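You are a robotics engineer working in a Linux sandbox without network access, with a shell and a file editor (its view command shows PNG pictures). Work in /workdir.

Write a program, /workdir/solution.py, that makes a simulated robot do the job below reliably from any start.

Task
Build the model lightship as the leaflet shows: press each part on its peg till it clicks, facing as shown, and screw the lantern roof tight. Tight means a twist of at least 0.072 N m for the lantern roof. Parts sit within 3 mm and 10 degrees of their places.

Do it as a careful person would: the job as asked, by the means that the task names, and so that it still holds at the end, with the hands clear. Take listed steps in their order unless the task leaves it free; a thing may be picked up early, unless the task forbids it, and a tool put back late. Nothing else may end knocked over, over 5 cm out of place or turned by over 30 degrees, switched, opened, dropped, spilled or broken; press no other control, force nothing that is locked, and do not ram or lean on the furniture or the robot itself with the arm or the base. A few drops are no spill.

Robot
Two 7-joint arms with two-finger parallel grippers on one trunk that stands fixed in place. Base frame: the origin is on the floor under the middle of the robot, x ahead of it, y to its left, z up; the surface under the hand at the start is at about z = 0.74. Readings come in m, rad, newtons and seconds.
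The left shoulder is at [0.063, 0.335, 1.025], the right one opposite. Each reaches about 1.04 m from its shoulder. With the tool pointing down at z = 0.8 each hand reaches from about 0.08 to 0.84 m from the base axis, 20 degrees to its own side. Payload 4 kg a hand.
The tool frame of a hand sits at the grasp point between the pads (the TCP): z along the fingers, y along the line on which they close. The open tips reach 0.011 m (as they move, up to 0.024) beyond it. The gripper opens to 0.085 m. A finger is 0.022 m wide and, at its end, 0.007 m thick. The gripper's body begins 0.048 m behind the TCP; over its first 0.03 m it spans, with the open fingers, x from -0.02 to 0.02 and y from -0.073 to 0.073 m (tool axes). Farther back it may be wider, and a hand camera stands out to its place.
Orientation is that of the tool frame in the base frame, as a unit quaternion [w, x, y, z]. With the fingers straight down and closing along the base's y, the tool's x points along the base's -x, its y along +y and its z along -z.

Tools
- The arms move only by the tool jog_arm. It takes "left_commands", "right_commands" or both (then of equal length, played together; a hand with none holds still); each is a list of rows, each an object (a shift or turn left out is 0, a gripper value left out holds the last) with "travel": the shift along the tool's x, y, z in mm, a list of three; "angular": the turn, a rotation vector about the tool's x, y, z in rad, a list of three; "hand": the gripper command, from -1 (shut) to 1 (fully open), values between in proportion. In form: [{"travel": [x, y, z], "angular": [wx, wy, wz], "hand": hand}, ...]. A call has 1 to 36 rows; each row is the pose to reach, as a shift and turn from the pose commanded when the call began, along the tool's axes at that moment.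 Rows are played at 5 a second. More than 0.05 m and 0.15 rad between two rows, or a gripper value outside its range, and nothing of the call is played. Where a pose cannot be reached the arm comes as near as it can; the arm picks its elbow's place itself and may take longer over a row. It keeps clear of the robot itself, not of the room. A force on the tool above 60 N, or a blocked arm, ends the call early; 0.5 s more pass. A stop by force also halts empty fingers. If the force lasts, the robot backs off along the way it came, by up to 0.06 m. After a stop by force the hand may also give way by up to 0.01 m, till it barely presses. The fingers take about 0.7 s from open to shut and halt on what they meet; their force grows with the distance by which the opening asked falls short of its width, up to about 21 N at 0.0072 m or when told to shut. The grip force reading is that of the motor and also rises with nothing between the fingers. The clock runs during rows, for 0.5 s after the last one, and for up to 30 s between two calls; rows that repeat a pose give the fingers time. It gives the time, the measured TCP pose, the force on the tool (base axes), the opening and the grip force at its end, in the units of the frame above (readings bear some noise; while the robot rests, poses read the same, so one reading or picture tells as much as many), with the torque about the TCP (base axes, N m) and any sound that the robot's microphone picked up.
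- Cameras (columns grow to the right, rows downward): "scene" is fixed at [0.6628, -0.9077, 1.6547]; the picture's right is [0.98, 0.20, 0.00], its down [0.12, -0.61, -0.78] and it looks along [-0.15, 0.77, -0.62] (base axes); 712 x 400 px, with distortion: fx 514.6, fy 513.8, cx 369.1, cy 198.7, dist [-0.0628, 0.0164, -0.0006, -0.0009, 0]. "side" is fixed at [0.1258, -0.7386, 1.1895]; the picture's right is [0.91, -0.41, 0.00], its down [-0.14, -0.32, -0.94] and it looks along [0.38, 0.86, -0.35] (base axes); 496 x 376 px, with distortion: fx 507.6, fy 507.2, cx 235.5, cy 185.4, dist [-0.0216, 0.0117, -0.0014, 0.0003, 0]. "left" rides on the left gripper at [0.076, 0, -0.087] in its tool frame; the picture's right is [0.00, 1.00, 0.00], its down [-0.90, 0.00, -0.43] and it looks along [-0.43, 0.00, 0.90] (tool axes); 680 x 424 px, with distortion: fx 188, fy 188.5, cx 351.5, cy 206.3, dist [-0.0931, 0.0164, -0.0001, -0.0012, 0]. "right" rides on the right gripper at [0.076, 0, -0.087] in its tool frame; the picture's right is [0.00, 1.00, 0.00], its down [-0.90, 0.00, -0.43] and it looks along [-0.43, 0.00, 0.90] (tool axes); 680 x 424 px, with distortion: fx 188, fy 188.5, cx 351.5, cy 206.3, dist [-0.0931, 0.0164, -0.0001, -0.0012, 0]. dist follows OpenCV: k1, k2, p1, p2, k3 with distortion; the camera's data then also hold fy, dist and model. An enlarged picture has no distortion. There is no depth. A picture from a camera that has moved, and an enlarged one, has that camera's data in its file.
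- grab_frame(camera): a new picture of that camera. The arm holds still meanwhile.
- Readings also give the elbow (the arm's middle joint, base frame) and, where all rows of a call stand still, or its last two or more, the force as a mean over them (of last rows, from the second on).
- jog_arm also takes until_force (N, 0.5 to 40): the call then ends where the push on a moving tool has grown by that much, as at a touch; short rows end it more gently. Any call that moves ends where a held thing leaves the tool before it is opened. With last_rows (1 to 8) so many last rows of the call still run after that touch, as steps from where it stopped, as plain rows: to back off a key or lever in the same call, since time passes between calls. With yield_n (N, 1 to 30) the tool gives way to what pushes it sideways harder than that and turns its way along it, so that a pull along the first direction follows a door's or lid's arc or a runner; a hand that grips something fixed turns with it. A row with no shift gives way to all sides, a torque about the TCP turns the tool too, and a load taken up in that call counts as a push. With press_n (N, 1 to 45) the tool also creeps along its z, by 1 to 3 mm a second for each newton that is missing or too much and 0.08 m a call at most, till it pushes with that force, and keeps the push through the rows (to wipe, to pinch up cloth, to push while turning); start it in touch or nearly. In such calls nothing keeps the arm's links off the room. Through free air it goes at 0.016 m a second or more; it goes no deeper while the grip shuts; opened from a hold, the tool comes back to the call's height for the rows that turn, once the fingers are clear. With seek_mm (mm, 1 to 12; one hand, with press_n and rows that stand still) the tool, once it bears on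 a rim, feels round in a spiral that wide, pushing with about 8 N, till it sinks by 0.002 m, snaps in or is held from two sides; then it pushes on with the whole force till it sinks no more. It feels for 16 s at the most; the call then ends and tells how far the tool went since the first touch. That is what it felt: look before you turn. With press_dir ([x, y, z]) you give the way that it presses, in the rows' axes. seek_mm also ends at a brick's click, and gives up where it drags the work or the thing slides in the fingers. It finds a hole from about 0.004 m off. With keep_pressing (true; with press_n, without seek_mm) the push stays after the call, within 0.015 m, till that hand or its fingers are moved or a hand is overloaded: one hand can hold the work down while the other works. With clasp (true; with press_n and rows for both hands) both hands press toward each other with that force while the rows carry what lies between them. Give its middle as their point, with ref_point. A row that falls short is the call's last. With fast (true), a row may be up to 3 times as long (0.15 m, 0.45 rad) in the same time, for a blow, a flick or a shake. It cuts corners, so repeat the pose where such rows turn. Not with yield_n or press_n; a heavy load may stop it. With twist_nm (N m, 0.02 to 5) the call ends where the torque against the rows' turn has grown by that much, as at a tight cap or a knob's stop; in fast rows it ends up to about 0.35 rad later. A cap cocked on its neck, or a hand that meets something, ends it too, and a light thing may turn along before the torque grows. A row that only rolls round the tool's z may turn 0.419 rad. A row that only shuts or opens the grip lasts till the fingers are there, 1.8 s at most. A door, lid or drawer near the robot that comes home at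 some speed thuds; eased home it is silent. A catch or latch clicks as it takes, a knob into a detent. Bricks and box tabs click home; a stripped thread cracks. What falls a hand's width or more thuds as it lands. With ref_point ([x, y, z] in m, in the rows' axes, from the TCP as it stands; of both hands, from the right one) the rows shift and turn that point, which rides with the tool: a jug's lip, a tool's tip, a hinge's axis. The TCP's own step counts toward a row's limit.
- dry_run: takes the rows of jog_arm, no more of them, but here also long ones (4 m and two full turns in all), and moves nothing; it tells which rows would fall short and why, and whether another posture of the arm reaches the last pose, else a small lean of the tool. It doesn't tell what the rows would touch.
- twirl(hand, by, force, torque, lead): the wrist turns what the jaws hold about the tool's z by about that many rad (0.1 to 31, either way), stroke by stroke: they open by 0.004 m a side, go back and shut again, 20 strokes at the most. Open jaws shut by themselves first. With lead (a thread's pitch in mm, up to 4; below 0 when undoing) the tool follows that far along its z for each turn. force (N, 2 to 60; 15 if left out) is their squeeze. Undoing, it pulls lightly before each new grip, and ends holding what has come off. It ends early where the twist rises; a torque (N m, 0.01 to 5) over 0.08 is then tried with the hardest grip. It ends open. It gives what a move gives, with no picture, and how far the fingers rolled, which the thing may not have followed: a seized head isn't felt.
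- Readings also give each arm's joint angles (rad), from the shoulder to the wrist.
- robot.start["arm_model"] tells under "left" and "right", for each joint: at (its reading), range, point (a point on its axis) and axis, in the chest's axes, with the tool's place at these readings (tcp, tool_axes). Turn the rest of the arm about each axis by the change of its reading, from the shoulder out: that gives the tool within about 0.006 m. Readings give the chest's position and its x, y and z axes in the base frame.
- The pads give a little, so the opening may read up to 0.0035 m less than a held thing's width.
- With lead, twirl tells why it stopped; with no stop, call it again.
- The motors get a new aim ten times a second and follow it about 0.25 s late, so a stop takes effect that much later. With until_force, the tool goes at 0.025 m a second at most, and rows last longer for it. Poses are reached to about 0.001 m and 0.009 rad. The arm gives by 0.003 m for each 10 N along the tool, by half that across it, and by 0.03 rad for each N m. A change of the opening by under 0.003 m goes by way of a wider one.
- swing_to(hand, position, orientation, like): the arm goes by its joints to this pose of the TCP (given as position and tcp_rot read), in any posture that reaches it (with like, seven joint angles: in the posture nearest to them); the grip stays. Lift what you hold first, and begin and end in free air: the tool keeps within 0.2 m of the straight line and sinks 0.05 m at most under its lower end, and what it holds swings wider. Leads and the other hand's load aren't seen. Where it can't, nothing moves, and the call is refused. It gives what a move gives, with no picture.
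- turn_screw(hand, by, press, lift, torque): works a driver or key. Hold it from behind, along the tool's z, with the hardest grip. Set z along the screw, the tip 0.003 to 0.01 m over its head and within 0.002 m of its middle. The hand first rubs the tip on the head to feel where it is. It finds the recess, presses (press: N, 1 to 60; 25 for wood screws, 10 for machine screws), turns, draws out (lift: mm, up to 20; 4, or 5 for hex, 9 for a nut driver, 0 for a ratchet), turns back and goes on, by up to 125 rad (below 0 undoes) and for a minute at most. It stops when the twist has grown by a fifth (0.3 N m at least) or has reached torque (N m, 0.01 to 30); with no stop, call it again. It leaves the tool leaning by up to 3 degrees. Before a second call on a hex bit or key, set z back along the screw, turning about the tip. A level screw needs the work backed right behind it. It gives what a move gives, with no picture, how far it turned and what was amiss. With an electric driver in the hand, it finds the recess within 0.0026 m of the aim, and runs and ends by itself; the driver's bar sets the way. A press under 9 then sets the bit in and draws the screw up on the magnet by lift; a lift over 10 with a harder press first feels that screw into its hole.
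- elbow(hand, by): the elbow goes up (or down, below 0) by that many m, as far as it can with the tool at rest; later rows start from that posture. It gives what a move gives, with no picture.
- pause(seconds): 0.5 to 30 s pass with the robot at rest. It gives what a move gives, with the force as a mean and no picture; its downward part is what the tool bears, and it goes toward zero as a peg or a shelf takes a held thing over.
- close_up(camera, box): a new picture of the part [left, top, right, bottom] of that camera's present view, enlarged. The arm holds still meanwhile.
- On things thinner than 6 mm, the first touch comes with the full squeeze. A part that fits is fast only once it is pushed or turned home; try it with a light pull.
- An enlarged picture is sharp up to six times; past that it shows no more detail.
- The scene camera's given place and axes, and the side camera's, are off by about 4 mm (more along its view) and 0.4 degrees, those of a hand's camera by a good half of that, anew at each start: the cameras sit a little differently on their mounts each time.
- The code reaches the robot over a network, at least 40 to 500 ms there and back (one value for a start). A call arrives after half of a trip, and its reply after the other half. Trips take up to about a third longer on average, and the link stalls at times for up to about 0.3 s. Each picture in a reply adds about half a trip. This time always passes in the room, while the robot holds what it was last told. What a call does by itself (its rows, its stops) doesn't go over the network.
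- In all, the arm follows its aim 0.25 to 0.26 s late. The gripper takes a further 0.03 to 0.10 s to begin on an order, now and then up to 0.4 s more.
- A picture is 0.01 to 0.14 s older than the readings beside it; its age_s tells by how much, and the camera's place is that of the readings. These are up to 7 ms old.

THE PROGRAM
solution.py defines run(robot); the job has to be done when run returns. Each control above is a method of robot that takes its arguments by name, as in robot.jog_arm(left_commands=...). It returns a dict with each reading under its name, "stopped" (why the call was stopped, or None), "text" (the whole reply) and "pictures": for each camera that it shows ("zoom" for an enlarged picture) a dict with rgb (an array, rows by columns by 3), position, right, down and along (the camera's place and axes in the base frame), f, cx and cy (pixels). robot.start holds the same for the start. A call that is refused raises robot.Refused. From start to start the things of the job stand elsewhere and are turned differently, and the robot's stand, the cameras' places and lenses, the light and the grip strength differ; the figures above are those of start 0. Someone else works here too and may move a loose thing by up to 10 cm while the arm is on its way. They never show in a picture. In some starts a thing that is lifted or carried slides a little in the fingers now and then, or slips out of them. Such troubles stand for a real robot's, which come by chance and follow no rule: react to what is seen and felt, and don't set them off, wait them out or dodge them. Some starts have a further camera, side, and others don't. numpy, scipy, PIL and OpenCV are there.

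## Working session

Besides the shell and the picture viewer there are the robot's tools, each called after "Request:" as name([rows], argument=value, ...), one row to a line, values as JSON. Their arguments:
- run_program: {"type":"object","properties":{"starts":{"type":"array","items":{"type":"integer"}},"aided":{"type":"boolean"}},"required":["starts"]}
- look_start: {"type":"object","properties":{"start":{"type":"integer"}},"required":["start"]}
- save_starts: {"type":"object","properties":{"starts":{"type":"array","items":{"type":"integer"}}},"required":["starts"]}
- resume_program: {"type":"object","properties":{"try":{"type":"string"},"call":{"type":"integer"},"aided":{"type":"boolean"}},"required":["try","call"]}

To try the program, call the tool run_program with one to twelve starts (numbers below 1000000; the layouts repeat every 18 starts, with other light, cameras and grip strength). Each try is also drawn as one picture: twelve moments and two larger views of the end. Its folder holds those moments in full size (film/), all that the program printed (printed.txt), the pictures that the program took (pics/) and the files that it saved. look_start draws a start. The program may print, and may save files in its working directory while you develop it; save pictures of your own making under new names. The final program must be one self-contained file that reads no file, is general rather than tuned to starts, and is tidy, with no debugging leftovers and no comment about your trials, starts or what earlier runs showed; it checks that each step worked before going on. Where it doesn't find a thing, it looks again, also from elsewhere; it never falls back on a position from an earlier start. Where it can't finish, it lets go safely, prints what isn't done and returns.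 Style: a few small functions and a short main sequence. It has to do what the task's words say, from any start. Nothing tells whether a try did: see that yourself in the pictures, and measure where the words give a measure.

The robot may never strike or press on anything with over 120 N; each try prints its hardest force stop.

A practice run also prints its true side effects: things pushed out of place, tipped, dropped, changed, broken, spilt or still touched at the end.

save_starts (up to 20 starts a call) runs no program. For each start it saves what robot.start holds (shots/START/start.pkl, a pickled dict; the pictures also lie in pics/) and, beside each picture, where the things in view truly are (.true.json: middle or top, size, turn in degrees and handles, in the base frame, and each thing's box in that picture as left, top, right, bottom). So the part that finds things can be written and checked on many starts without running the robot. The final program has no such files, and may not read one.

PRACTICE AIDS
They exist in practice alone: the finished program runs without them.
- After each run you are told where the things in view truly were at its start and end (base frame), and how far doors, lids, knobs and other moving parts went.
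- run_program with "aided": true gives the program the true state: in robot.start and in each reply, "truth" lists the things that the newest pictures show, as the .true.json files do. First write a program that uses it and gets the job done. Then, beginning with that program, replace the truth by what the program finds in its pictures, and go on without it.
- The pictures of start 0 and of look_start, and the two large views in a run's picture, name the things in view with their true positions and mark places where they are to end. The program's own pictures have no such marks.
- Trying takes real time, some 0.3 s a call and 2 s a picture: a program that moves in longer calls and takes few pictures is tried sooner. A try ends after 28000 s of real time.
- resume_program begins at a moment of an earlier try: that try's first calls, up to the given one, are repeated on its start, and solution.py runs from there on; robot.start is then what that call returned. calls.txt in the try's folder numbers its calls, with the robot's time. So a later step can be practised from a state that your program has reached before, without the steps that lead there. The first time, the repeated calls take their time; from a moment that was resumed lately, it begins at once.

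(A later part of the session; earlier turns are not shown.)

```bash
cd /workdir && cat src/c_fit.py src/d_hand.py
```

```text
# ---------------------------------------------------------------- fitting shapes to pictures

# A colour is a stretch of log(red / green), log(yellow / blue) and a range of log brightness.
COLOURS = {
    "black": ((-0.06, 0), (0.02, 0.03), 0, 4.3), "grey": ((0, -0.02), (0.04, 0.12), 4.0, 5.3),
    "white": ((-0.06, 0.02), (0.05, 0.13), 4.3, 6), "brown": ((0, 0), (0.35, 0.6), 0, 4.4),
    "red": ((0.45, 0.3), (1.3, 0.85), 0, 5), "orange": ((0.38, 0.65), (0.56, 1.1), 3.5, 5.2),
    "yellow": ((0.13, 0.58), (0.2, 1.5), 3.3, 5.4), "green": ((-0.42, 0.21), (-1.05, 0.09), 0, 4.5),
    "blue": ((-0.3, -0.42), (-0.6, -0.8), 0, 4.8), "sea": ((-0.12, -0.1), (-0.62, -0.5), 4.0, 5.1),
    "sage": ((-0.2, 0.05), (-0.28, 0.04), 4.0, 5), "tan": ((0.17, 0.52), (0.28, 0.76), 3.4, 4.9),
    "wood": ((0.12, 0.3), (0.22, 0.52), 4.3, 5.4), "mat": ((-0.26, 0.02), (-0.42, -0.03), 3.7, 4.9),
    "glass": ((-0.14, -0.05), (0.08, 0.22), 3.8, 5.1), "slate": ((-0.11, -0.15), (-0.15, -0.2), 3.9, 4.7)}


class View:
    """An enlarged (undistorted) picture and the pose of the camera that took it."""

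    def __init__(self, picture, mount=np.eye(4), cast=(0, 0, 0)):
        u, _, vt = np.linalg.svd(np.array([picture["right"], picture["down"], picture["along"]], float).T)
        self.given = pose(picture["position"], u @ vt)
        self.camera = self.given @ mount
        self.f, self.centre = picture["f"], np.array([picture["cx"], picture["cy"]])
        self.rgb = np.asarray(picture["rgb"])
        self.size = np.array(self.rgb.shape[1::-1])
        smooth = cv2.GaussianBlur(self.rgb.astype(np.float32), (0, 0), 0.9)
        self.tone = cv2.transform(np.sqrt(smooth / 255), np.array([[1 / 3] * 3, [1, -1, 0], [0.4, 0.4, -0.8]]))
        self.chroma = cv2.transform(np.log(smooth + 10), np.array([[1, -1, 0], [0.5, 0.5, -1], [1 / 3] * 3]))
        self.chroma -= np.float32(cast)
        self.layers = {}

    @property
    def eye(self):
        return self.camera[:3, 3]

    def pixels(self, points):
        q = apply(inverse(self.camera), points)
        return q[..., :2] / np.maximum(q[..., 2:], 1e-4) * self.f + self.centre

    def on_plane(self, pixels, z):
        q = (np.asarray(pixels, float) - self.centre) / self.f
        ray = np.concatenate([q, np.ones_like(q[..., :1])], -1) @ self.camera[:3, :3].T
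        return self.eye + ray * ((z - self.eye[2]) / ray[..., 2:])

    def scale(self, point):
        """Pixels to a metre at that point."""
        return self.f / max(apply(inverse(self.camera), point)[2], 0.01)

    def shows(self, pixels, margin=2):
        return ((pixels > margin) & (pixels < self.size - 1 - margin)).all(-1)

    def coloured(self, colour):
        """How like that colour each pixel is, from 0 to 1."""
        a, b, dark, bright = map(np.float32, COLOURS[colour])
        red, yellow, light = cv2.split(self.chroma)
        red, yellow, (dr, dy) = red - a[0], yellow - a[1], b - a
        share = ((red * dr + yellow * dy) / (dr ** 2 + dy ** 2)).clip(0, 1)
        off = (red - share * dr) ** 2 + (yellow - share * dy) ** 2 + (0.4 * (light - light.clip(dark, bright))) ** 2
        return 1 / (1 + (off / 0.1 ** 2) ** 2)

    def layer(self, name, shrink):
        """A colour's map, or that of the edges' directions (as doubled angles), at a smaller size."""
        if (name, shrink) not in self.layers:
            image = self.tone if name == "edges" else self.coloured(name)
            image = cv2.resize(image, None, fx=1 / shrink, fy=1 / shrink, interpolation=cv2.INTER_AREA)
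            if name == "edges":
                x, y = (cv2.Sobel(image, -1, *order, scale=1 / 8) for order in ((1, 0), (0, 1)))
                xx, yy, xy = (x * x).sum(2), (y * y).sum(2), (x * y).sum(2)
                image = cv2.GaussianBlur(np.dstack([xx - yy, 2 * xy]) / (xx + yy + 0.018 ** 2)[..., None], (0, 0), 0.6)
            self.layers[name, shrink] = image
        return self.layers[name, shrink]

    def probe(self, name, points, shifts, grain):
        """That layer at each of the points under each of the shifts."""
        shrink = 2 ** (round(2 * np.log2(max(grain * self.scale(points[0]), 1))) / 2)
        x, y, z = (np.add.outer(a, b, dtype=np.float32) for a, b in zip(
            apply(inverse(self.camera), points).T, self.camera[:3, :3].T @ shifts.T))
        u, v = (c / z * float(self.f / shrink) + float((m + 0.5) / shrink - 0.5) for c, m in zip((x, y), self.centre))
        return cv2.remap(self.layer(name, shrink), u, v, cv2.INTER_LINEAR)


def sample(image, pixels):
    pixels = pixels.astype(np.float32)
    return cv2.remap(image, pixels[..., 0], pixels[..., 1], cv2.INTER_LINEAR, borderMode=cv2.BORDER_REPLICATE)


def in_sight(view, shape, T, rows, covers, most):
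    """Those of the rows (which begin with a point of the shape) that the view shows."""
    rows = thinned(rows[view.shows(view.pixels(apply(T, rows[:, :3])))], 3 * most)
    for cover, place, grow in [(shape, T, -0.15 * MM)] + [(cover, place, 0.5 * MM) for cover, place in covers]:
        rows = rows[~cover.hides(apply(inverse(place) @ T, rows[:, :3]), apply(inverse(place), view.eye), grow)]
    return thinned(rows, most)


def seen_edges(view, shape, T, covers=(), most=500):
    return in_sight(view, shape, T, shape.outline(apply(inverse(T), view.eye)), covers, most)


def drawn(view, edges, T):
    """Those edge points in the base frame, as pixels, and their normals in the picture."""
    points = apply(T, edges[:, :3])
    pixels = view.pixels(points)
    ahead = view.pixels(apply(T, edges[:, :3] + MM * edges[:, 3:])) - pixels
    return points, pixels, ahead[:, ::-1] * [1, -1] / np.linalg.norm(ahead, axis=1, keepdims=True)


def edge_offsets(view, pixels, normals, reach):
    """How far along each normal the picture's nearest clear edge lies, and how clear it is (0 to 1)."""
    steps = np.arange(-np.ceil(reach) - 2, np.ceil(reach) + 3)
    along = normals[:, None, ::-1] * [1, -1]
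    lines = pixels[:, None] + steps[:, None] * normals[:, None]
    tone = sum(sample(view.tone, lines + k * along) for k in (-1.2, 0, 1.2)) / 3
    slope = np.linalg.norm(tone[:, 2:] - tone[:, :-2], axis=2) / 2
    before, here, after = slope[:, :-2], slope[:, 1:-1], slope[:, 2:]
    merit = here / (here + 0.03) * (here >= np.maximum(before, after)) * np.exp(-(steps[2:-2] / reach) ** 2)
    best = np.arange(len(pixels)), merit.argmax(1)
    bend = np.minimum(before[best] - 2 * here[best] + after[best], -1e-9)
    offsets = steps[2:-2][best[1]] + np.clip((before[best] - after[best]) / (2 * bend), -0.5, 0.5)
    return offsets, (merit[best] > 0) * here[best] ** 2 / (here[best] ** 2 + 0.008 ** 2)


def evidence(view, edges, T, reach):
    """Normal equations for the shift and turn that would lay the edges on the picture's, and each edge's weight."""
    if not len(edges):
        return np.zeros((6, 6)), np.zeros(6), np.zeros(0)
    points, pixels, normals = drawn(view, edges, T)
    scale = view.scale(points.mean(0))
    reach = max(reach * scale, 2.0)
    offsets, clear = edge_offsets(view, pixels, normals, reach)
    weights = clear / (1 + (offsets / (0.45 * reach)) ** 2) ** 2
    q = apply(inverse(view.camera), points)
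    pushes = np.c_[normals, -np.sum(normals * q[:, :2] / q[:, 2:], axis=1)] * view.f / q[:, 2:] @ view.camera[:3, :3].T
    J = np.c_[pushes, np.cross(points - T[:3, 3], pushes)]
    noise = max(0.4 * MM * scale, 1.0)
    return J.T * weights @ J / noise ** 2, J.T @ (weights * offsets) / noise ** 2, weights


def difference(T, start):
    return np.r_[T[:3, 3] - start[:3, 3], rotvec(T @ inverse(start))]


def leeway(shift, turn, axes=np.eye(3)):
    """How firmly a pose is known, from its likely shifts (mm) and turns (rad) along those axes."""
    both = np.kron(np.eye(2), axes)
    return both @ np.diag(np.r_[np.multiply(shift, MM), turn] ** -2.0) @ both.T


def standing(turn=0.5):
    return leeway((10, 10, 0.02), (1e-4, 1e-4, turn))


def fit(views, shape, T, firmness, covers=(), reach=1.5 * MM):
    """Move a shape onto the edges in the views."""
    start = T
    for spans in np.geomspace(reach, 0.25 * MM, 9).reshape(3, 3):
        seen = [seen_edges(view, shape, T, covers) for view in views]
        for span in spans:
            H, g = firmness, firmness @ difference(start, T)
            for view, edges in zip(views, seen):
                more = evidence(view, edges, T, span)
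                H, g = H + more[0], g + more[1]
            T = nudged(T, np.linalg.solve(H, g))
    return T


def support(view, shape, T, covers=()):
    """The share of the shape's edges that the view bears out."""
    weights = evidence(view, seen_edges(view, shape, T, covers), T, 0.3 * MM)[2]
    return weights.sum() / max(len(weights), 30)


# ---------------------------------------------------------------- searching pictures for shapes

def edge_match(views, shape, T, shifts, grain, covers):
    """How well the pictures' edges follow the shape's under each shift; edges that all run one way count less."""
    total, count = np.zeros(len(shifts)), 0
    for view in views:
        points, _, normals = drawn(view, seen_edges(view, shape, T, covers, 120), T)
        if len(points):
            a, b = np.float32(normals).T
            doubled, seen = np.c_[a * a - b * b, 2 * a * b], view.probe("edges", points, shifts, grain)
            agreement = (seen @ doubled[:, :, None]).sum(0)
            total += agreement[:, 0] - 0.6 * np.linalg.norm(seen.sum(0) - agreement * doubled.mean(0), axis=1)
            count += len(points)
    return total.clip(0) / max(count, 30)


def colour_match(views, shape, T, shifts, grain, covers):
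    """How much of the shape has its own colour in the pictures under each shift."""
    total, count = np.full(len(shifts), 0.8), 2
    for view in views:
        faces = in_sight(view, shape, T, shape.faces(apply(inverse(T), view.eye)), covers, 60)
        for index in np.unique(faces[:, 6]):
            points = apply(T, faces[faces[:, 6] == index, :3])
            total += view.probe(shape.colours[int(index)], points, shifts, grain).sum(0)
        count += len(faces)
    return total / count


def match(views, shape, T, shifts, grain, covers=(), least_colour=0.0):
    colours = colour_match(views, shape, T, shifts, grain, covers)
    edges = edge_match(views, shape, T, shifts, grain, covers) if colours.max() > least_colour else 0
    return colours * (0.1 + edges)


def lattice(*reaches, step):
    """Points a step apart that reach that far each way along x, y and z."""
    axes = [np.arange(-(reach // step), reach // step + 1) * step for reach in (*reaches, 0)[:3]]
    return np.stack(np.meshgrid(*axes), -1).reshape(-1, 3)


def sweep(views, shape, T, reach, turn, covers=(), axes=np.eye(3)):
    """The best match within that reach along the axes and that turn about the upright, from coarse to fine."""
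    step = max(reach) / 12
    while True:
        step = max(step, 0.5 * MM)
        shifts = lattice(*reach, step=step) @ axes.T
        count = min(int(np.ceil(turn * shape.spread / (2 * step))), 12)
        poses = [nudged(T, np.r_[0, 0, 0, 0, 0, yaw]) for yaw in np.linspace(-turn, turn, 2 * count + 1)]
        scores = np.array([match(views, shape, turned, shifts, 0.7 * step, covers) for turned in poses])
        i, k = np.unravel_index(scores.argmax(), scores.shape)
        T = nudged(poses[i], np.r_[shifts[k], 0, 0, 0])
        if step == 0.5 * MM:
            return T
        reach, turn, step = np.minimum(reach, 2.1 * step), turn / max(count, 2), step / 2.5


def likeness(views, shape, T, covers=()):
    """How well the pictures bear the shape out at that pose."""
    return match(views, shape, T, np.zeros((1, 3)), 0.6 * MM, covers)[0]


def facing_views(views, point):
    """The three views that show the point nearest to their middle."""
    offsets = np.array([np.abs(view.pixels(point) / view.size - 0.5).max() for view in views])
    return [views[i] for i in np.argsort(offsets)[:3] if offsets[i] < 0.46]


def polish(views, shape, T, reach, turn, covers):
    """The best pose near a rough one, after how well the shape shows there and stands out from its ground."""
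    views = facing_views(views, apply(T, shape.middle))
    T = fit(views, shape, sweep(views, shape, T, (reach, reach), turn, covers), standing(turn + 1e-4), covers, MM)
    around = 2.2 * shape.spread * np.array([upright((0, 0, 0), a)[:3, 0] for a in np.arange(8) * np.pi / 4])
    return likeness(views, shape, T, covers) * (1 - colour_match(views, shape, T, around, 2 * MM, covers).mean()), T


def search(views, shape, stances, middle, reach, possible, covers=(), most=5):
    """The likeliest poses of the shape at the possible spots round that middle, each with its likeness.

    Stances are its ways to stand, as poses over the base frame's origin.
    """
    step = shape.grain
    tile, rows = lattice(16.5 * step, 16.5 * step, step=step), []
    for centre in middle + lattice(*np.add(reach, 16 * step), step=33 * step):
        shifts = tile[possible(centre + tile)]
        seen = facing_views(views, centre + apply(stances[0], shape.middle))[:2]
        for i, stance in enumerate(stances if seen and len(shifts) else ()):
            scores = match(seen, shape, pose(centre) @ stance, shifts, 0.7 * step, covers, least_colour=0.3)
            if i == 0 and scores.max() < 0.03:
                break
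            rows += [(scores[k], i, *(centre + shifts[k])) for k in np.argsort(-scores)[:40]]
    rows, found = np.array(sorted(rows, reverse=True)).reshape(-1, 5), []
    while len(rows) and len(found) < most:
        here, guesses = np.linalg.norm(rows[:, 2:] - rows[0, 2:], axis=1) < 0.8 * shape.spread + 5 * MM, []
        for T in (pose(spot) @ stances[int(i)] for _, i, *spot in rows[here]):
            if len(guesses) < 3 and all(np.linalg.norm(difference(T, guess)[3:]) > 0.6 for guess in guesses):
                guesses.append(T)
        turn = 0.3 * (len(stances) > 1)
        found.append(max((polish(views, shape, T, 3 * step, turn, covers) for T in guesses), key=itemgetter(0)))
        rows = rows[~here]
    return sorted(found, key=itemgetter(0), reverse=True)


# ---------------------------------------------------------------- moving a hand

UPPER_ARM, FOREARM, WRIST_TO_TCP, FULL_OPENING = 0.421, 0.314, 0.309, 0.085
CAMERA = pose([0.0758, 0, -0.0868], [-0.3488, -0.3488, 1.5427])
TUCK = [0.2, 0, 0.4, 0, -0.3, 0, 0.2]  # a change of the joints that swivels the elbow to the right


class Mishap(Exception):
    """Something did not go as planned, and calls for a fresh look and another go."""


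def pointing(heading, tilt=0.0):
    """The tool pointing down with its camera toward the heading, the fingers tilted that way."""
    return Rotation.from_euler("ZXY", [heading, np.pi, tilt]).as_matrix()


def raised(T, by):
    return pose(T[:3, 3] + [0, 0, by], T[:3, :3])


class Hand:
    """One arm with its gripper, its camera and the part that it holds."""

    def __init__(self, robot, side):
        self.robot, self.side, self.sign = robot, side, 1 if side == "left" else -1
        self.shoulder = np.array(robot.start["chest position"]) + robot.start["arm_model"][side]["point"][1]
        self.home, self.other_home = (pose([0.36, 0.36 * s - 0.02, 1.08], pointing(0)) for s in (self.sign, -self.sign))
        self.lens, self.mount, self.cast, self.bias = robot.start["pictures"][side], None, None, np.zeros(6)
        self.part, self.held, self.grasp, self.heard = None, None, None, ""
        self.note(robot.start)

    def note(self, reply):
        w, x, y, z = reply[self.side + "_tcp_rot"]
        self.reading = pose(reply[self.side + "_position"], Rotation.from_quat([x, y, z, w]).as_matrix())
        self.opening, self.reply = reply[self.side + "_opening"], reply
        self.heard += str(reply.get("heard") or "")
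        if self.part:
            self.part.pose = self.tool @ self.held
            if self.opening < 2 * MM:
                raise Mishap(f"the {self.part.kind.name} slipped out of the fingers")
        return reply["stopped"]

    @property
    def tool(self):
        return nudged(self.reading, self.bias)

    def hold(self, part, T):
        """Take note that the hand holds this part, at that pose."""
        self.part, part.pose, self.held = part, T, inverse(self.tool) @ T
        self.grasp.tool = inverse(self.held)

    def fingers(self):
        return fingers(round(self.opening / MM)), self.tool

    def bearing(self, tool):
        """The direction from the shoulder to the wrist, and the wrist's offset from the shoulder."""
        arm = apply(tool, [0, 0, -WRIST_TO_TCP]) - self.shoulder
        return np.arctan2(arm[1], arm[0]), arm

    def forearm(self, tool):
        """The forearm's axes in this pose, with the elbow up."""
        bearing, arm = self.bearing(tool)
        span = np.linalg.norm(arm)
        bend = np.arccos(np.clip((FOREARM ** 2 + span ** 2 - UPPER_ARM ** 2) / (2 * FOREARM * span), -1, 1))
        return Rotation.from_euler("ZY", [bearing, bend - np.arcsin(arm[2] / span)]).as_matrix()

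    def strain(self, tool):
        """How near the arm is to a limit, or to the other arm at its home, in this pose: 1 and more is too much."""
        x, y, z = (self.forearm(tool).T @ tool[:3, :3]).T
        arm, other = self.bearing(tool)[1], (self.other_home[:3, 3] - self.shoulder)[:2]
        apart = min(np.linalg.norm(other - arm[:2] * min(1, other @ arm[:2] / (arm[:2] @ arm[:2]))),
                    np.linalg.norm((self.other_home - tool)[:2, 3]))
        flex, twist, roll = np.arccos(z[0]), np.arctan2(z[1], -z[2]), np.arctan2(y[0], x[0])
        return max(abs(np.linalg.norm(arm) - 0.495) / 0.232, abs(flex - 1.05) / 0.92, abs(twist) / 1.3,
                   abs(roll) / 2.75, 0.23 / (apart + MM), 0.2 / max(arm[0] + self.shoulder[0], MM))

    def swing(self, tool, like):
        """Go to the pose by the joints, in the posture nearest to those angles, if the arm can."""
        x, y, z, w = Rotation.from_matrix(tool[:3, :3]).as_quat().tolist()
        with suppress(self.robot.Refused):
            self.note(self.robot.swing_to(hand=self.side, position=tool[:3, 3].tolist(), orientation=[w, x, y, z], like=like))

    def unfold(self):
        """Swing home, into the posture with the elbow up."""
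        self.swing(self.home, [0.15 + 0.05 * self.sign, 0.2, 0.1 + 0.1 * self.sign, 1.6, 0, 1.35, 0])

    def mind_elbow(self, ahead, wall):
        """Tuck the elbow in if it would near the wall on the left in that pose; raise it if it has swung aside."""
        top, top_ahead = (apply(T, [0, 0, -WRIST_TO_TCP]) - FOREARM * self.forearm(T)[:, 0] for T in (self.tool, ahead))
        aside, spare = self.reply[self.side + "_elbow"] - top, wall - 0.115 - top_ahead[1]
        if aside[1] > spare:
            self.swing(self.reading, np.add(self.reply[self.side + "_joint angles"], TUCK).tolist())
            trace("tuck", hand=self, aside=aside, top=top)  #D
        elif np.linalg.norm(aside) > 0.11 and spare > 0:
            self.note(self.robot.elbow(hand=self.side, by=0.2))

    def between(self, a, b, step=45 * MM):
        """Poses along the straight way from a to b; the wrist rolls the way round that it can."""
        ends = []
        for T in (a, b):
            axis = np.cross([0, 0, -1], T[:3, 2])
            lean = axis / np.sinc(np.arccos(np.clip(-T[2, 2], -1, 1)) / np.pi)
            bearing = self.bearing(T)[0]
            ends.append(np.r_[T[:3, 3], lean, bearing + wrap(yaw_of(pose(turn=-lean) @ T) - bearing)])
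        change = ends[1] - ends[0]
        count = int(max(np.linalg.norm(change[:3]) / step, np.linalg.norm(change[3:]) / 0.12)) + 1
        return [pose(p[:3], p[3:6]) @ pose(turn=pointing(p[6])) for p in np.linspace(*ends, count + 1)[1:]]

    def play(self, poses, opening=None, **options):
        """Go through the poses, a row each; returns why the arm stopped early, or None."""
        grip = {} if opening is None else {"hand": float(np.clip(2 * opening / FULL_OPENING - 1, -1, 1))}
        for first in range(0, len(poses), 21):
            steps = [inverse(self.tool) @ T for T in poses[first:first + 21]]
            rows = [{"travel": (T[:3, 3] / MM).tolist(), "angular": rotvec(T).tolist(), **grip} for T in steps]
            if self.note(self.robot.jog_arm(**{self.side + "_commands": rows}, **options)):
                return self.reply["stopped"]
            if np.linalg.norm((self.tool - poses[first + len(rows) - 1])[:3, 3]) > 15 * MM:
                return "it fell short"
        return None

    def move(self, *targets, opening=None, step=45 * MM, **options):
        poses = []
        for a, b in zip((self.tool, *targets), targets):
            poses += self.between(a, b, step) + [b]
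        return self.play(poses, opening, **options)

    def settle(self, target, point=(0, 0, 0), within=0.4 * MM):
        """Edge toward the target until that point of the tool stands over its place."""
        for _ in range(3):
            error = apply(target, point) - apply(self.tool, point)
            if np.linalg.norm(error[:2]) < within:
                break
            self.play([pose(0.45 * error) @ self.tool])

    def grip(self, opening):
        self.play([self.tool], opening)

    def shoot(self, box):
        return self.robot.close_up(camera=self.side, box=box)["pictures"]["zoom"]

    def look(self, points):
        """An enlarged picture that takes in the points, with the arm at rest."""
        self.note(self.robot.pause(seconds=0.5))
        lens = self.lens
        q = apply(inverse(self.tool @ CAMERA @ self.mount), points)
        q = (q[:, :2] / q[:, 2:].clip(0.02)).clip(-1.6, 1.6)
        r2 = (q ** 2).sum(1, keepdims=True)
        pixels = q * (1 + lens["dist"][0] * r2 + lens["dist"][1] * r2 ** 2) * lens["f"] + [lens["cx"], lens["cy"]]
        size = np.array(lens["rgb"].shape[1::-1])
        half = size * np.clip((np.ptp(pixels, axis=0) / size).max(), 1 / 6, 0.9) / 2
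        middle = ((pixels.min(0) + pixels.max(0)) / 2).clip(half, size - 1 - half)
        view = View(self.shoot(np.r_[middle - half, middle + half].round().astype(int).tolist()), self.mount, self.cast)
        self.bias = difference(view.given @ inverse(CAMERA), self.reading)
        self.note(self.reply | {"heard": None})
        return view

    def calibrate(self, of_table, of_fingers):
        """Learn the camera's colour cast from the green mat, and how it sits on its mount from the open fingers."""
        chroma = np.vstack([View(picture).chroma[::4, ::4].reshape(-1, 3) for picture in of_table])
        green = chroma[(chroma[:, 0] < -0.2) & (chroma[:, 1] - chroma[:, 0] > 0.2), :2]
        self.cast = (*(np.median(green, 0) - [-0.345, -0.005]), 0) if len(green) > 3000 else (0, 0, 0)
        views = [View(picture) for picture in of_fingers]
        for view in views:
            view.camera = CAMERA
        shifts = lattice(9 * MM, 9 * MM, 9 * MM, step=MM)
        T = pose(shifts[edge_match(views, OPEN_PADS, np.eye(4), shifts, 0.7 * MM, ()).argmax()])
        T = fit(views, OPEN_PADS, T, leeway((3, 3, 3), (0.003,) * 3), reach=MM)
        self.mount = inverse(T @ CAMERA) @ CAMERA
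```

```bash
cd /workdir && cat src/e_scene.py src/f_plan.py
```

```text
# ---------------------------------------------------------------- what stands where

MIDDLE, REACH, CELL = np.array([0.6, 0.1, 0]), (0.42, 0.56), 6 * MM


@dataclass(eq=False)
class Thing:
    shape: Shape
    pose: np.ndarray
    kind: Kind = None

    def box(self, margin):
        """The corners of a box round it."""
        return apply(self.pose, list(product(*zip(self.shape.low - margin, self.shape.high + margin))))

    def resembles(self, other):
        return other.kind is self.kind and np.linalg.norm((other.pose - self.pose)[:3, 3]) < 0.01

    def points(self):
        return apply(self.pose, np.vstack([self.shape.skin[:, :3], self.shape.edges[::3, :3]]))

    def stands_on(self, spots, margin):
        """Which of the spots on the table it takes up."""
        return beneath(apply(self.pose, self.shape.corners), spots, margin)


def beneath(corners, spots, margin=0.0):
    """Which of the spots lie within the outline of those corners, as seen from above."""
    outline = ConvexHull(corners[:, :2]).equations
    return (spots[..., :2] @ outline[:, :2].T + outline[:, 2]).max(-1) < margin


def stances(kind, height):
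    """The part standing at that height over the base frame's origin, turned every way that looks different."""
    return [upright((0, 0, height), yaw) for yaw in np.arange(0, max(kind.period - 0.01, 0.1), np.pi / 12)]


def locate(views, shape, guesses, reach):
    """The pose of a large thing on the table, from the best of several rough guesses."""
    poses = [fit(views, shape, sweep(views, shape, guess, reach, 0.05), standing()) for guess in guesses]
    return max(poses, key=partial(likeness, views, shape))


class Scene:
    """The ship as built so far, the loose parts, and all else that is in the way."""

    def __init__(self):
        self.ship, self.leaflet = Thing(HULL, None), Thing(LEAFLET, None)
        self.steps, self.slack = list(STEPS), None
        self.parts, self.racks, self.false_finds = [], [], []
        self.blocked, self.clutter, self.wall = None, None, None
        self.known, self.mishaps = False, 0

    def take_stock(self, views):
        """Find everything afresh in pictures of the whole table."""
        self.find_ship(views, upright(MIDDLE + [0, 0, TABLE], -np.pi / 2), 0.2, np.pi / 2)
        behind = [upright(self.ship.pose[:3, 3] + [0.13, 0, 0], yaw) for yaw in np.linspace(-0.4, 0.4, 9)]
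        self.leaflet.pose = locate(views, LEAFLET, behind, (0.12, 0.14))
        if self.blocked is None:
            self.map_table(views)
        self.find_parts(views)
        self.known = True

    def find_ship(self, views, guess, reach, turn):
        rough = sweep(views, self.ship.shape, guess, (reach, reach), turn)
        T = locate(views, self.ship.shape, [rough, rough @ upright((0, 0, 0), np.pi)], (0.02, 0.02))
        trace("located", views=views, T=T, scene=self)  #D
        if likeness(views, self.ship.shape, T) < 0.15:
            raise Mishap("the ship is not in sight")
        self.ship.pose = T

    def map_table(self, views):
        """Find where the table is bare, and put up points for the walls, cards and boxes that bound it."""
        shifts = lattice(*REACH, step=CELL)
        cells = (MIDDLE + shifts).reshape(len(np.unique(shifts[:, 1])), -1, 3)
        bare = np.max([view.probe(colour, np.array([MIDDLE + [0, 0, TABLE]]), shifts, CELL / 2)[0]
                       for view in views for colour in ("wood", "mat", "slate")], 0).reshape(cells.shape[:2]) > 0.6
        blocked = cv2.morphologyEx(np.uint8(~bare), cv2.MORPH_CLOSE, np.ones((3, 3)))
        self.blocked = cv2.morphologyEx(blocked, cv2.MORPH_OPEN, np.ones((9, 9))) > 0
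        self.blocked |= self.leaflet.stands_on(cells, 0)
        near, self.wall = cells[0, self.blocked.mean(0) < 0.6, 0].min(), cells[self.blocked.mean(1) < 0.6, 0, 1].max()
        self.blocked |= cells[..., 0] < near
        things = self.blocked & ((cells[..., 0] > near + 0.03) | (cells[..., 1] > self.wall))
        things &= ~self.leaflet.stands_on(cells, 0.025)
        _, labels, sizes, _ = cv2.connectedComponentsWithStats(np.uint8(things))
        tall = things & (sizes[labels, cv2.CC_STAT_WIDTH] * CELL > 0.16)
        rim = things & ~cv2.erode(np.uint8(things), np.ones((3, 3))).astype(bool)
        layers = [cells[rim & (tall | (z < 0.09))] + [0, 0, TABLE + z] for z in np.arange(0, 0.45, 0.01)]
        self.clutter = np.vstack(layers + [cells[things & ~tall] + [0, 0, TABLE + 0.085]])

    def ways(self, kind):
        """The ways in which a part of this kind may stand: after a mishap the next part may have fallen over."""
        return [kind, *fallen(kind)] if self.mishaps and kind is self.steps[0][0] else [kind]

    def finds(self, views, kind):
        """Where parts of this kind may be, each with its score; one that has fallen may also be aboard or on its seat."""
        astray = len(self.ways(kind)) > 1
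        floors = [0] + [RACK.high[2]] * (kind is MAST) + [height * MM for height in DECKS if astray]
        for way, floor in product(self.ways(kind), floors):
            possible = partial(self.aboard, floor) if floor > RACK.high[2] else self.vacant
            for score, T in search(views, way.shape, stances(way, TABLE + floor), MIDDLE, REACH, possible, most=4):
                yield score * (0.8 if way.lean or floor > RACK.high[2] else 1), Thing(way.shape, T, way)
        if astray:
            score = likeness(facing_views(views, self.seat()[:3, 3]), kind.shape, self.seat(), self.covers())
            yield 0.6 * score, Thing(kind.shape, self.seat(), kind)

    def find_parts(self, views):
        """Search for all the parts still to be mounted; a find that a closer look did not bear out ranks low."""
        self.parts = []
        for kind in PLAINEST_FIRST:
            count = sum(kind is wanted for wanted, _ in self.steps)
            finds = [(score * 0.4 ** sum(map(part.resembles, self.false_finds)), part)
                     for score, part in (self.finds(views, kind) if count else ()) if score > 0.1]
            trace("finds", finds=finds)  #D
            for _, part in sorted(finds, key=itemgetter(0), reverse=True):
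                if len(self.loose(kind)) < count and not any(twin.stands_on(part.pose[:3, 3], 0) for twin in self.loose(kind)):
                    self.parts.append(part)
        masts = [part.pose[:3, 3] for part in self.loose(MAST)]
        if len(masts) == 2 and not self.racks:
            (x, y, _), (dx, dy, _) = np.mean(masts, 0), masts[1] - masts[0]
            self.racks = [Thing(RACK, upright((x, y, TABLE), np.arctan2(dy, dx)))]

    def loose(self, kind):
        return [part for part in self.parts if part.kind.name == kind.name]

    def aboard(self, floor, spots):
        """At which of the spots the ship, its pegs aside, reaches just that high."""
        tops = np.zeros(len(spots))
        for colour, points in self.ship.shape.solids if self.ship.stands_on(spots, 0).any() else ():
            if colour != "grey":
                tops = np.maximum(tops, points[:, 2].max() * MM * beneath(apply(self.ship.pose, points * MM), spots))
        return np.abs(tops - floor) < MM

    def vacant(self, spots, margin=4 * MM, but=None):
        """Which of the spots are on the table and not taken up by anything known."""
        column, row = (np.round((spots - MIDDLE)[:, :2] / CELL) + np.array(self.blocked.shape[::-1]) // 2).astype(int).T
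        vacant = ~self.blocked[row.clip(0, len(self.blocked) - 1), column.clip(0, self.blocked.shape[1] - 1)]
        for thing in self.things(but):
            if vacant.any() and np.linalg.norm((spots - thing.pose[:3, 3])[:, :2], axis=1).min() < 2 * thing.shape.radius + margin:
                vacant &= ~thing.stands_on(spots, margin)
        return vacant

    def free_spot(self, near, but):
        """A roomy spot on the table near that one."""
        spots = near + lattice(0.15, 0.2, step=0.01)
        taken = cKDTree(self.obstacles(but)[:, :2]).query(spots[:, :2])[0]
        merit = np.minimum(taken, 0.08) - 0.15 * np.linalg.norm(spots - near, axis=1)
        merit -= sum(~self.vacant(spots + [dx, 0, 0], but=but) for dx in (-0.06, 0))
        return spots[merit.argmax()]

    def things(self, but=None):
        return [thing for thing in [self.ship, self.leaflet, *self.parts] if thing is not but]

    def obstacles(self, but=None):
        points = np.vstack([self.clutter] + [thing.points() for thing in self.things(but) + self.racks])
        return points[np.unique((points / (3 * MM)).round() @ [1e6, 1e3, 1], return_index=True)[1]]

    def covers(self, but=None):
        return [(thing.shape, thing.pose) for thing in self.things(but)]

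    def skyline(self, but=None):
        """The height that clears everything that somebody might have moved."""
        return max(thing.pose[2, 3] + thing.shape.high[2] for thing in [self.ship, *self.parts] if thing is not but)

    def seat(self):
        """Where the next part belongs."""
        return self.ship.pose @ pose(np.multiply(self.steps[0][1], MM))

    def around_seat(self, peg):
        """The next part's peg, or else the rest of the ship, in the frame of the seat."""
        return Shape(*[(colour, points) for colour, points in shifted(self.ship.shape.solids, -np.array(self.steps[0][1]))
                       if peg == (colour != "line" and np.linalg.norm(points[:, :2].mean(0)) < 3 < points[:, 2].max())])

    def peg(self):
        return self.around_seat(peg=True)

    def build(self, part):
        self.parts.remove(part)
        self.ship.shape = Shape(*self.ship.shape.solids, *shifted(part.shape.solids, self.steps.pop(0)[1]))
        self.mishaps = 0


# ---------------------------------------------------------------- choosing grips and ways

GENTLY = {"step": 5 * MM, "until_force": 5}
TILTS = np.radians(range(-40, 57, 8))
WHIM = np.random.default_rng(0)


@dataclass(eq=False)
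class Grasp:
    """A way to hold a part: the tool's pose in the part's frame."""
    hand: Hand
    tool: np.ndarray
    widths: tuple
    opening: float
    cost: float


@dataclass(eq=False)
class Move:
    """A part's way from one pose to another in one grasp."""
    cost: float = np.inf
    part: Thing = None
    grasp: Grasp = None
    start: np.ndarray = None
    goal: np.ndarray = None
    final: bool = True


def grasps(kind, hands, skews=(0,), spares=(14, 7)):
    """The kind's grips, with the fingers tilted about their closing line or skewed about the upright (in degrees)."""
    for hand, (rank, (closing, width, middle)), skew, side, height, tilt, spare in product(
            hands, enumerate(kind.grips), skews, (90, -90) if kind.period else (90,), kind.heights, TILTS, spares):
        turn = pointing(np.radians(closing + skew + side), tilt)
        tip = turn @ [8 * np.sin(tilt), 0, 5] + [middle, 0, 0]
        tip[2] = height + 11 * abs(np.sin(tilt))
        span = np.ptp(kind.shape.corners @ turn[:, 1]) if skew else width * MM
        cost = 6 * rank + 0.3 * abs(skew) + 12 * abs(tilt) + 0.1 * (height - kind.heights[0]) + 0.2 * (spares[0] - spare)
        tool = pose(tip * MM - turn[:, 2] * tip_of(width * MM), turn)
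        if span + spare * MM < FULL_OPENING and WRIST.gap(apply(inverse(tool), kind.shape.edges[::5, :3])) > 3 * MM:
            yield Grasp(hand, tool, (0.65 * width * MM, span + 4 * MM), span + spare * MM, cost)


def room(tool, opening, points):
    """How far the hand, in this pose, keeps from the points; none if it meets the table."""
    local, jaws = apply(inverse(tool), points), fingers(round(opening / MM))
    local = local[(np.abs(local[:, :2]) < 0.13).all(1) & (local[:, 2] < 0.05)]
    if min(apply(tool, jaws.corners)[:, 2].min(), apply(tool, WRIST.corners)[:, 2].min() - 5 * MM) < TABLE - MM:
        return 0
    return min(jaws.gap(local), WRIST.gap(local))


def screened(tool, spot, points):
    """Whether any of the points stands between the camera and the spot."""
    sight = (tool @ CAMERA)[:3, 3] - spot
    shares = ((points - spot) @ sight / (sight @ sight)).clip(0.2, 1)
    return (np.linalg.norm(points - spot - shares[:, None] * sight, axis=1) < 9 * MM).any()


def best_stance(grasp, poses, points):
    """Of the part's poses, the one at which this grasp is easiest, and its cost."""
    strains = [max(grasp.hand.strain(raised(T @ grasp.tool, z)) for z in (0, 0.06)) for T in poses]
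    foot = poses[0][2, 3] if lean_of(poses[0]) < 1 else TABLE
    points = points[(points[:, 2] > foot + MM) & (np.abs(points[:, :2] - poses[0][:2, 3]) < 0.35).all(1)]
    best = np.inf, poses[np.argmin(strains)]
    for i in np.argsort(strains):
        tool = poses[i] @ grasp.tool
        cost = 3 * strains[i] ** 8 + 0.3 * abs(wrap(yaw_of(tool) - grasp.hand.bearing(tool)[0]))
        if strains[i] < 1 and cost < best[0]:
            gap = min(room(raised(tool, z), grasp.opening, points) for z in (0, 15 * MM, 40 * MM))
            cost += max(0, 9 - gap / MM) ** 2 * 0.2 if gap > MM else np.inf
            cost += 1.5 * screened(raised(tool, 0.05), poses[i][:3, 3], points)
            best = min(best, (cost, poses[i]), key=itemgetter(0))
    return best


def plan_move(choices, part, start, goals, points):
    """The cheapest way to take a part from the start to one of the goals in one of those grasps."""
    best = Move()
    for grasp in sorted(choices, key=attrgetter("cost")):
        if grasp.cost >= best.cost:
            break
        pick = best_stance(grasp, alike(part.kind, start), points)
        if grasp.cost + pick[0] < best.cost:
            place = best_stance(grasp, goals, points)
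            best = min(best, Move(grasp.cost + pick[0] + place[0], part, grasp, pick[1], place[1]), key=attrgetter("cost"))
    return best


def stood_up(kind, spot):
    """Poses on that spot from which a fallen part comes to stand on its foot."""
    turn = pose(turn=(0, -min(kind.lean, 1.75), 0))
    turn = raised(turn, -apply(turn, kind.shape.corners)[:, 2].min())
    return [upright(spot, yaw) @ turn for yaw in np.arange(0, 6.28, np.pi / 12)]


def plan(hands, scene, part):
    """The part's next move: onto the ship, up if it has fallen, or first to a handier spot on the table."""
    kind, points, spot = part.kind, scene.obstacles(part), scene.free_spot(np.array([0.38, 0, TABLE]), part)
    ends = stood_up(kind, spot) if kind.lean else alike(kind, scene.seat())
    whim = 3 * max(scene.mishaps - 1, 0)
    choices = [replace(grasp, cost=grasp.cost + whim * WHIM.random()) for grasp in grasps(kind, hands)]
    direct = replace(plan_move(choices, part, part.pose, ends, points), final=not kind.lean)
    if direct.cost < 9 + 12 * kind.lean + whim:
        return direct
    stops = [upright(spot, yaw) for yaw in np.arange(0, kind.period or 0.1, np.pi / 6)]
    onward = [plan_move(choices, part, stop, ends, points).cost for stop in stops]
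    goals = [T for stop, cost in zip(stops, onward) if cost < min(onward) + 1 for T in alike(kind, stop)]
    choices = grasps(kind, hands, skews=(0, 20, -20, 35, -35) if kind.period else (0,))
    relay = plan_move(choices, part, part.pose, goals, points) if goals else Move()
    return min(direct, replace(relay, cost=relay.cost + min(onward) + 4, final=False), key=attrgetter("cost"))


def clearance(hand, tool, points):
    """How far the hand and its load keep from the points in that pose, up to 1 cm; below zero out of reach."""
    gaps = [0.01, room(tool, hand.opening, points), 0.2 * (1.05 - hand.strain(tool))]
    if hand.part:
        gaps.append(hand.part.shape.gap(apply(inverse(tool @ hand.held), points)))
    return min(gaps)


def route(hand, scene, target):
    """The stops on a way to the target: over everything if the arm reaches so high, else round the tallest things."""
    body = hand.fingers()[0].corners
    body = np.vstack([body, apply(hand.held, hand.part.shape.corners)]) if hand.part else body
    points, floor = scene.obstacles(hand.part), scene.skyline(hand.part) + 12 * MM
    inside = pose([0.42, (hand.tool[1, 3] + target[1, 3]) / 2, 0], pointing(hand.bearing(target)[0]))
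    best = -np.inf, None
    for height, stops in product(floor + np.r_[0:0.17:0.02, -0.02:TABLE + 0.02 - floor:-0.02], ([], [inside])):
        way = [raised(T, max(0, height - apply(T, body)[:, 2].min())) for T in [hand.tool, *stops, target]]
        poses = [T for a, b in zip(way, way[1:]) for T in hand.between(a, b, 20 * MM)]
        gap = min(clearance(hand, T, points[points[:, 2] > height - 12 * MM]) for T in poses)
        best = max(best, (gap - MM * bool(best[1]), way), key=itemgetter(0))
        if gap > 8 * MM:
            return way
    print("no clear way %.1f" % (best[0] / MM))  #D
    return best[1]


def travel(hand, scene, target, opening=None):
    """Go up, across and down to the target, with an eye on the elbow while aloft."""
    way = route(hand, scene, target)
    poses = [T for a, b in zip(way, way[1:]) for T in hand.between(a, b)]
    stopped = way[0][2, 3] > hand.tool[2, 3] + MM and hand.move(way[0])
    while poses and not stopped:
        hand.mind_elbow(poses[:12][-1], scene.wall)
        count = int(np.clip((scene.wall - 0.07 - hand.reply[hand.side + "_elbow"][1]) / 0.018, 3, 12))
        leg, poses = poses[:count], poses[count:]
        stopped = hand.play([*leg, leg[-1]], opening)
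    if not stopped:
        hand.mind_elbow(target, scene.wall)
    if stopped or hand.move(target, **GENTLY):
        hand.move(raised(hand.tool, 0.03))
        raise Mishap(f"the {hand.side} arm was stopped on its way")


def park(hands, scene):
    for hand in hands:
        if scene.wall and np.linalg.norm(difference(hand.tool, hand.home)) > 0.05:
            travel(hand, scene, hand.home)
            hand.unfold()
```

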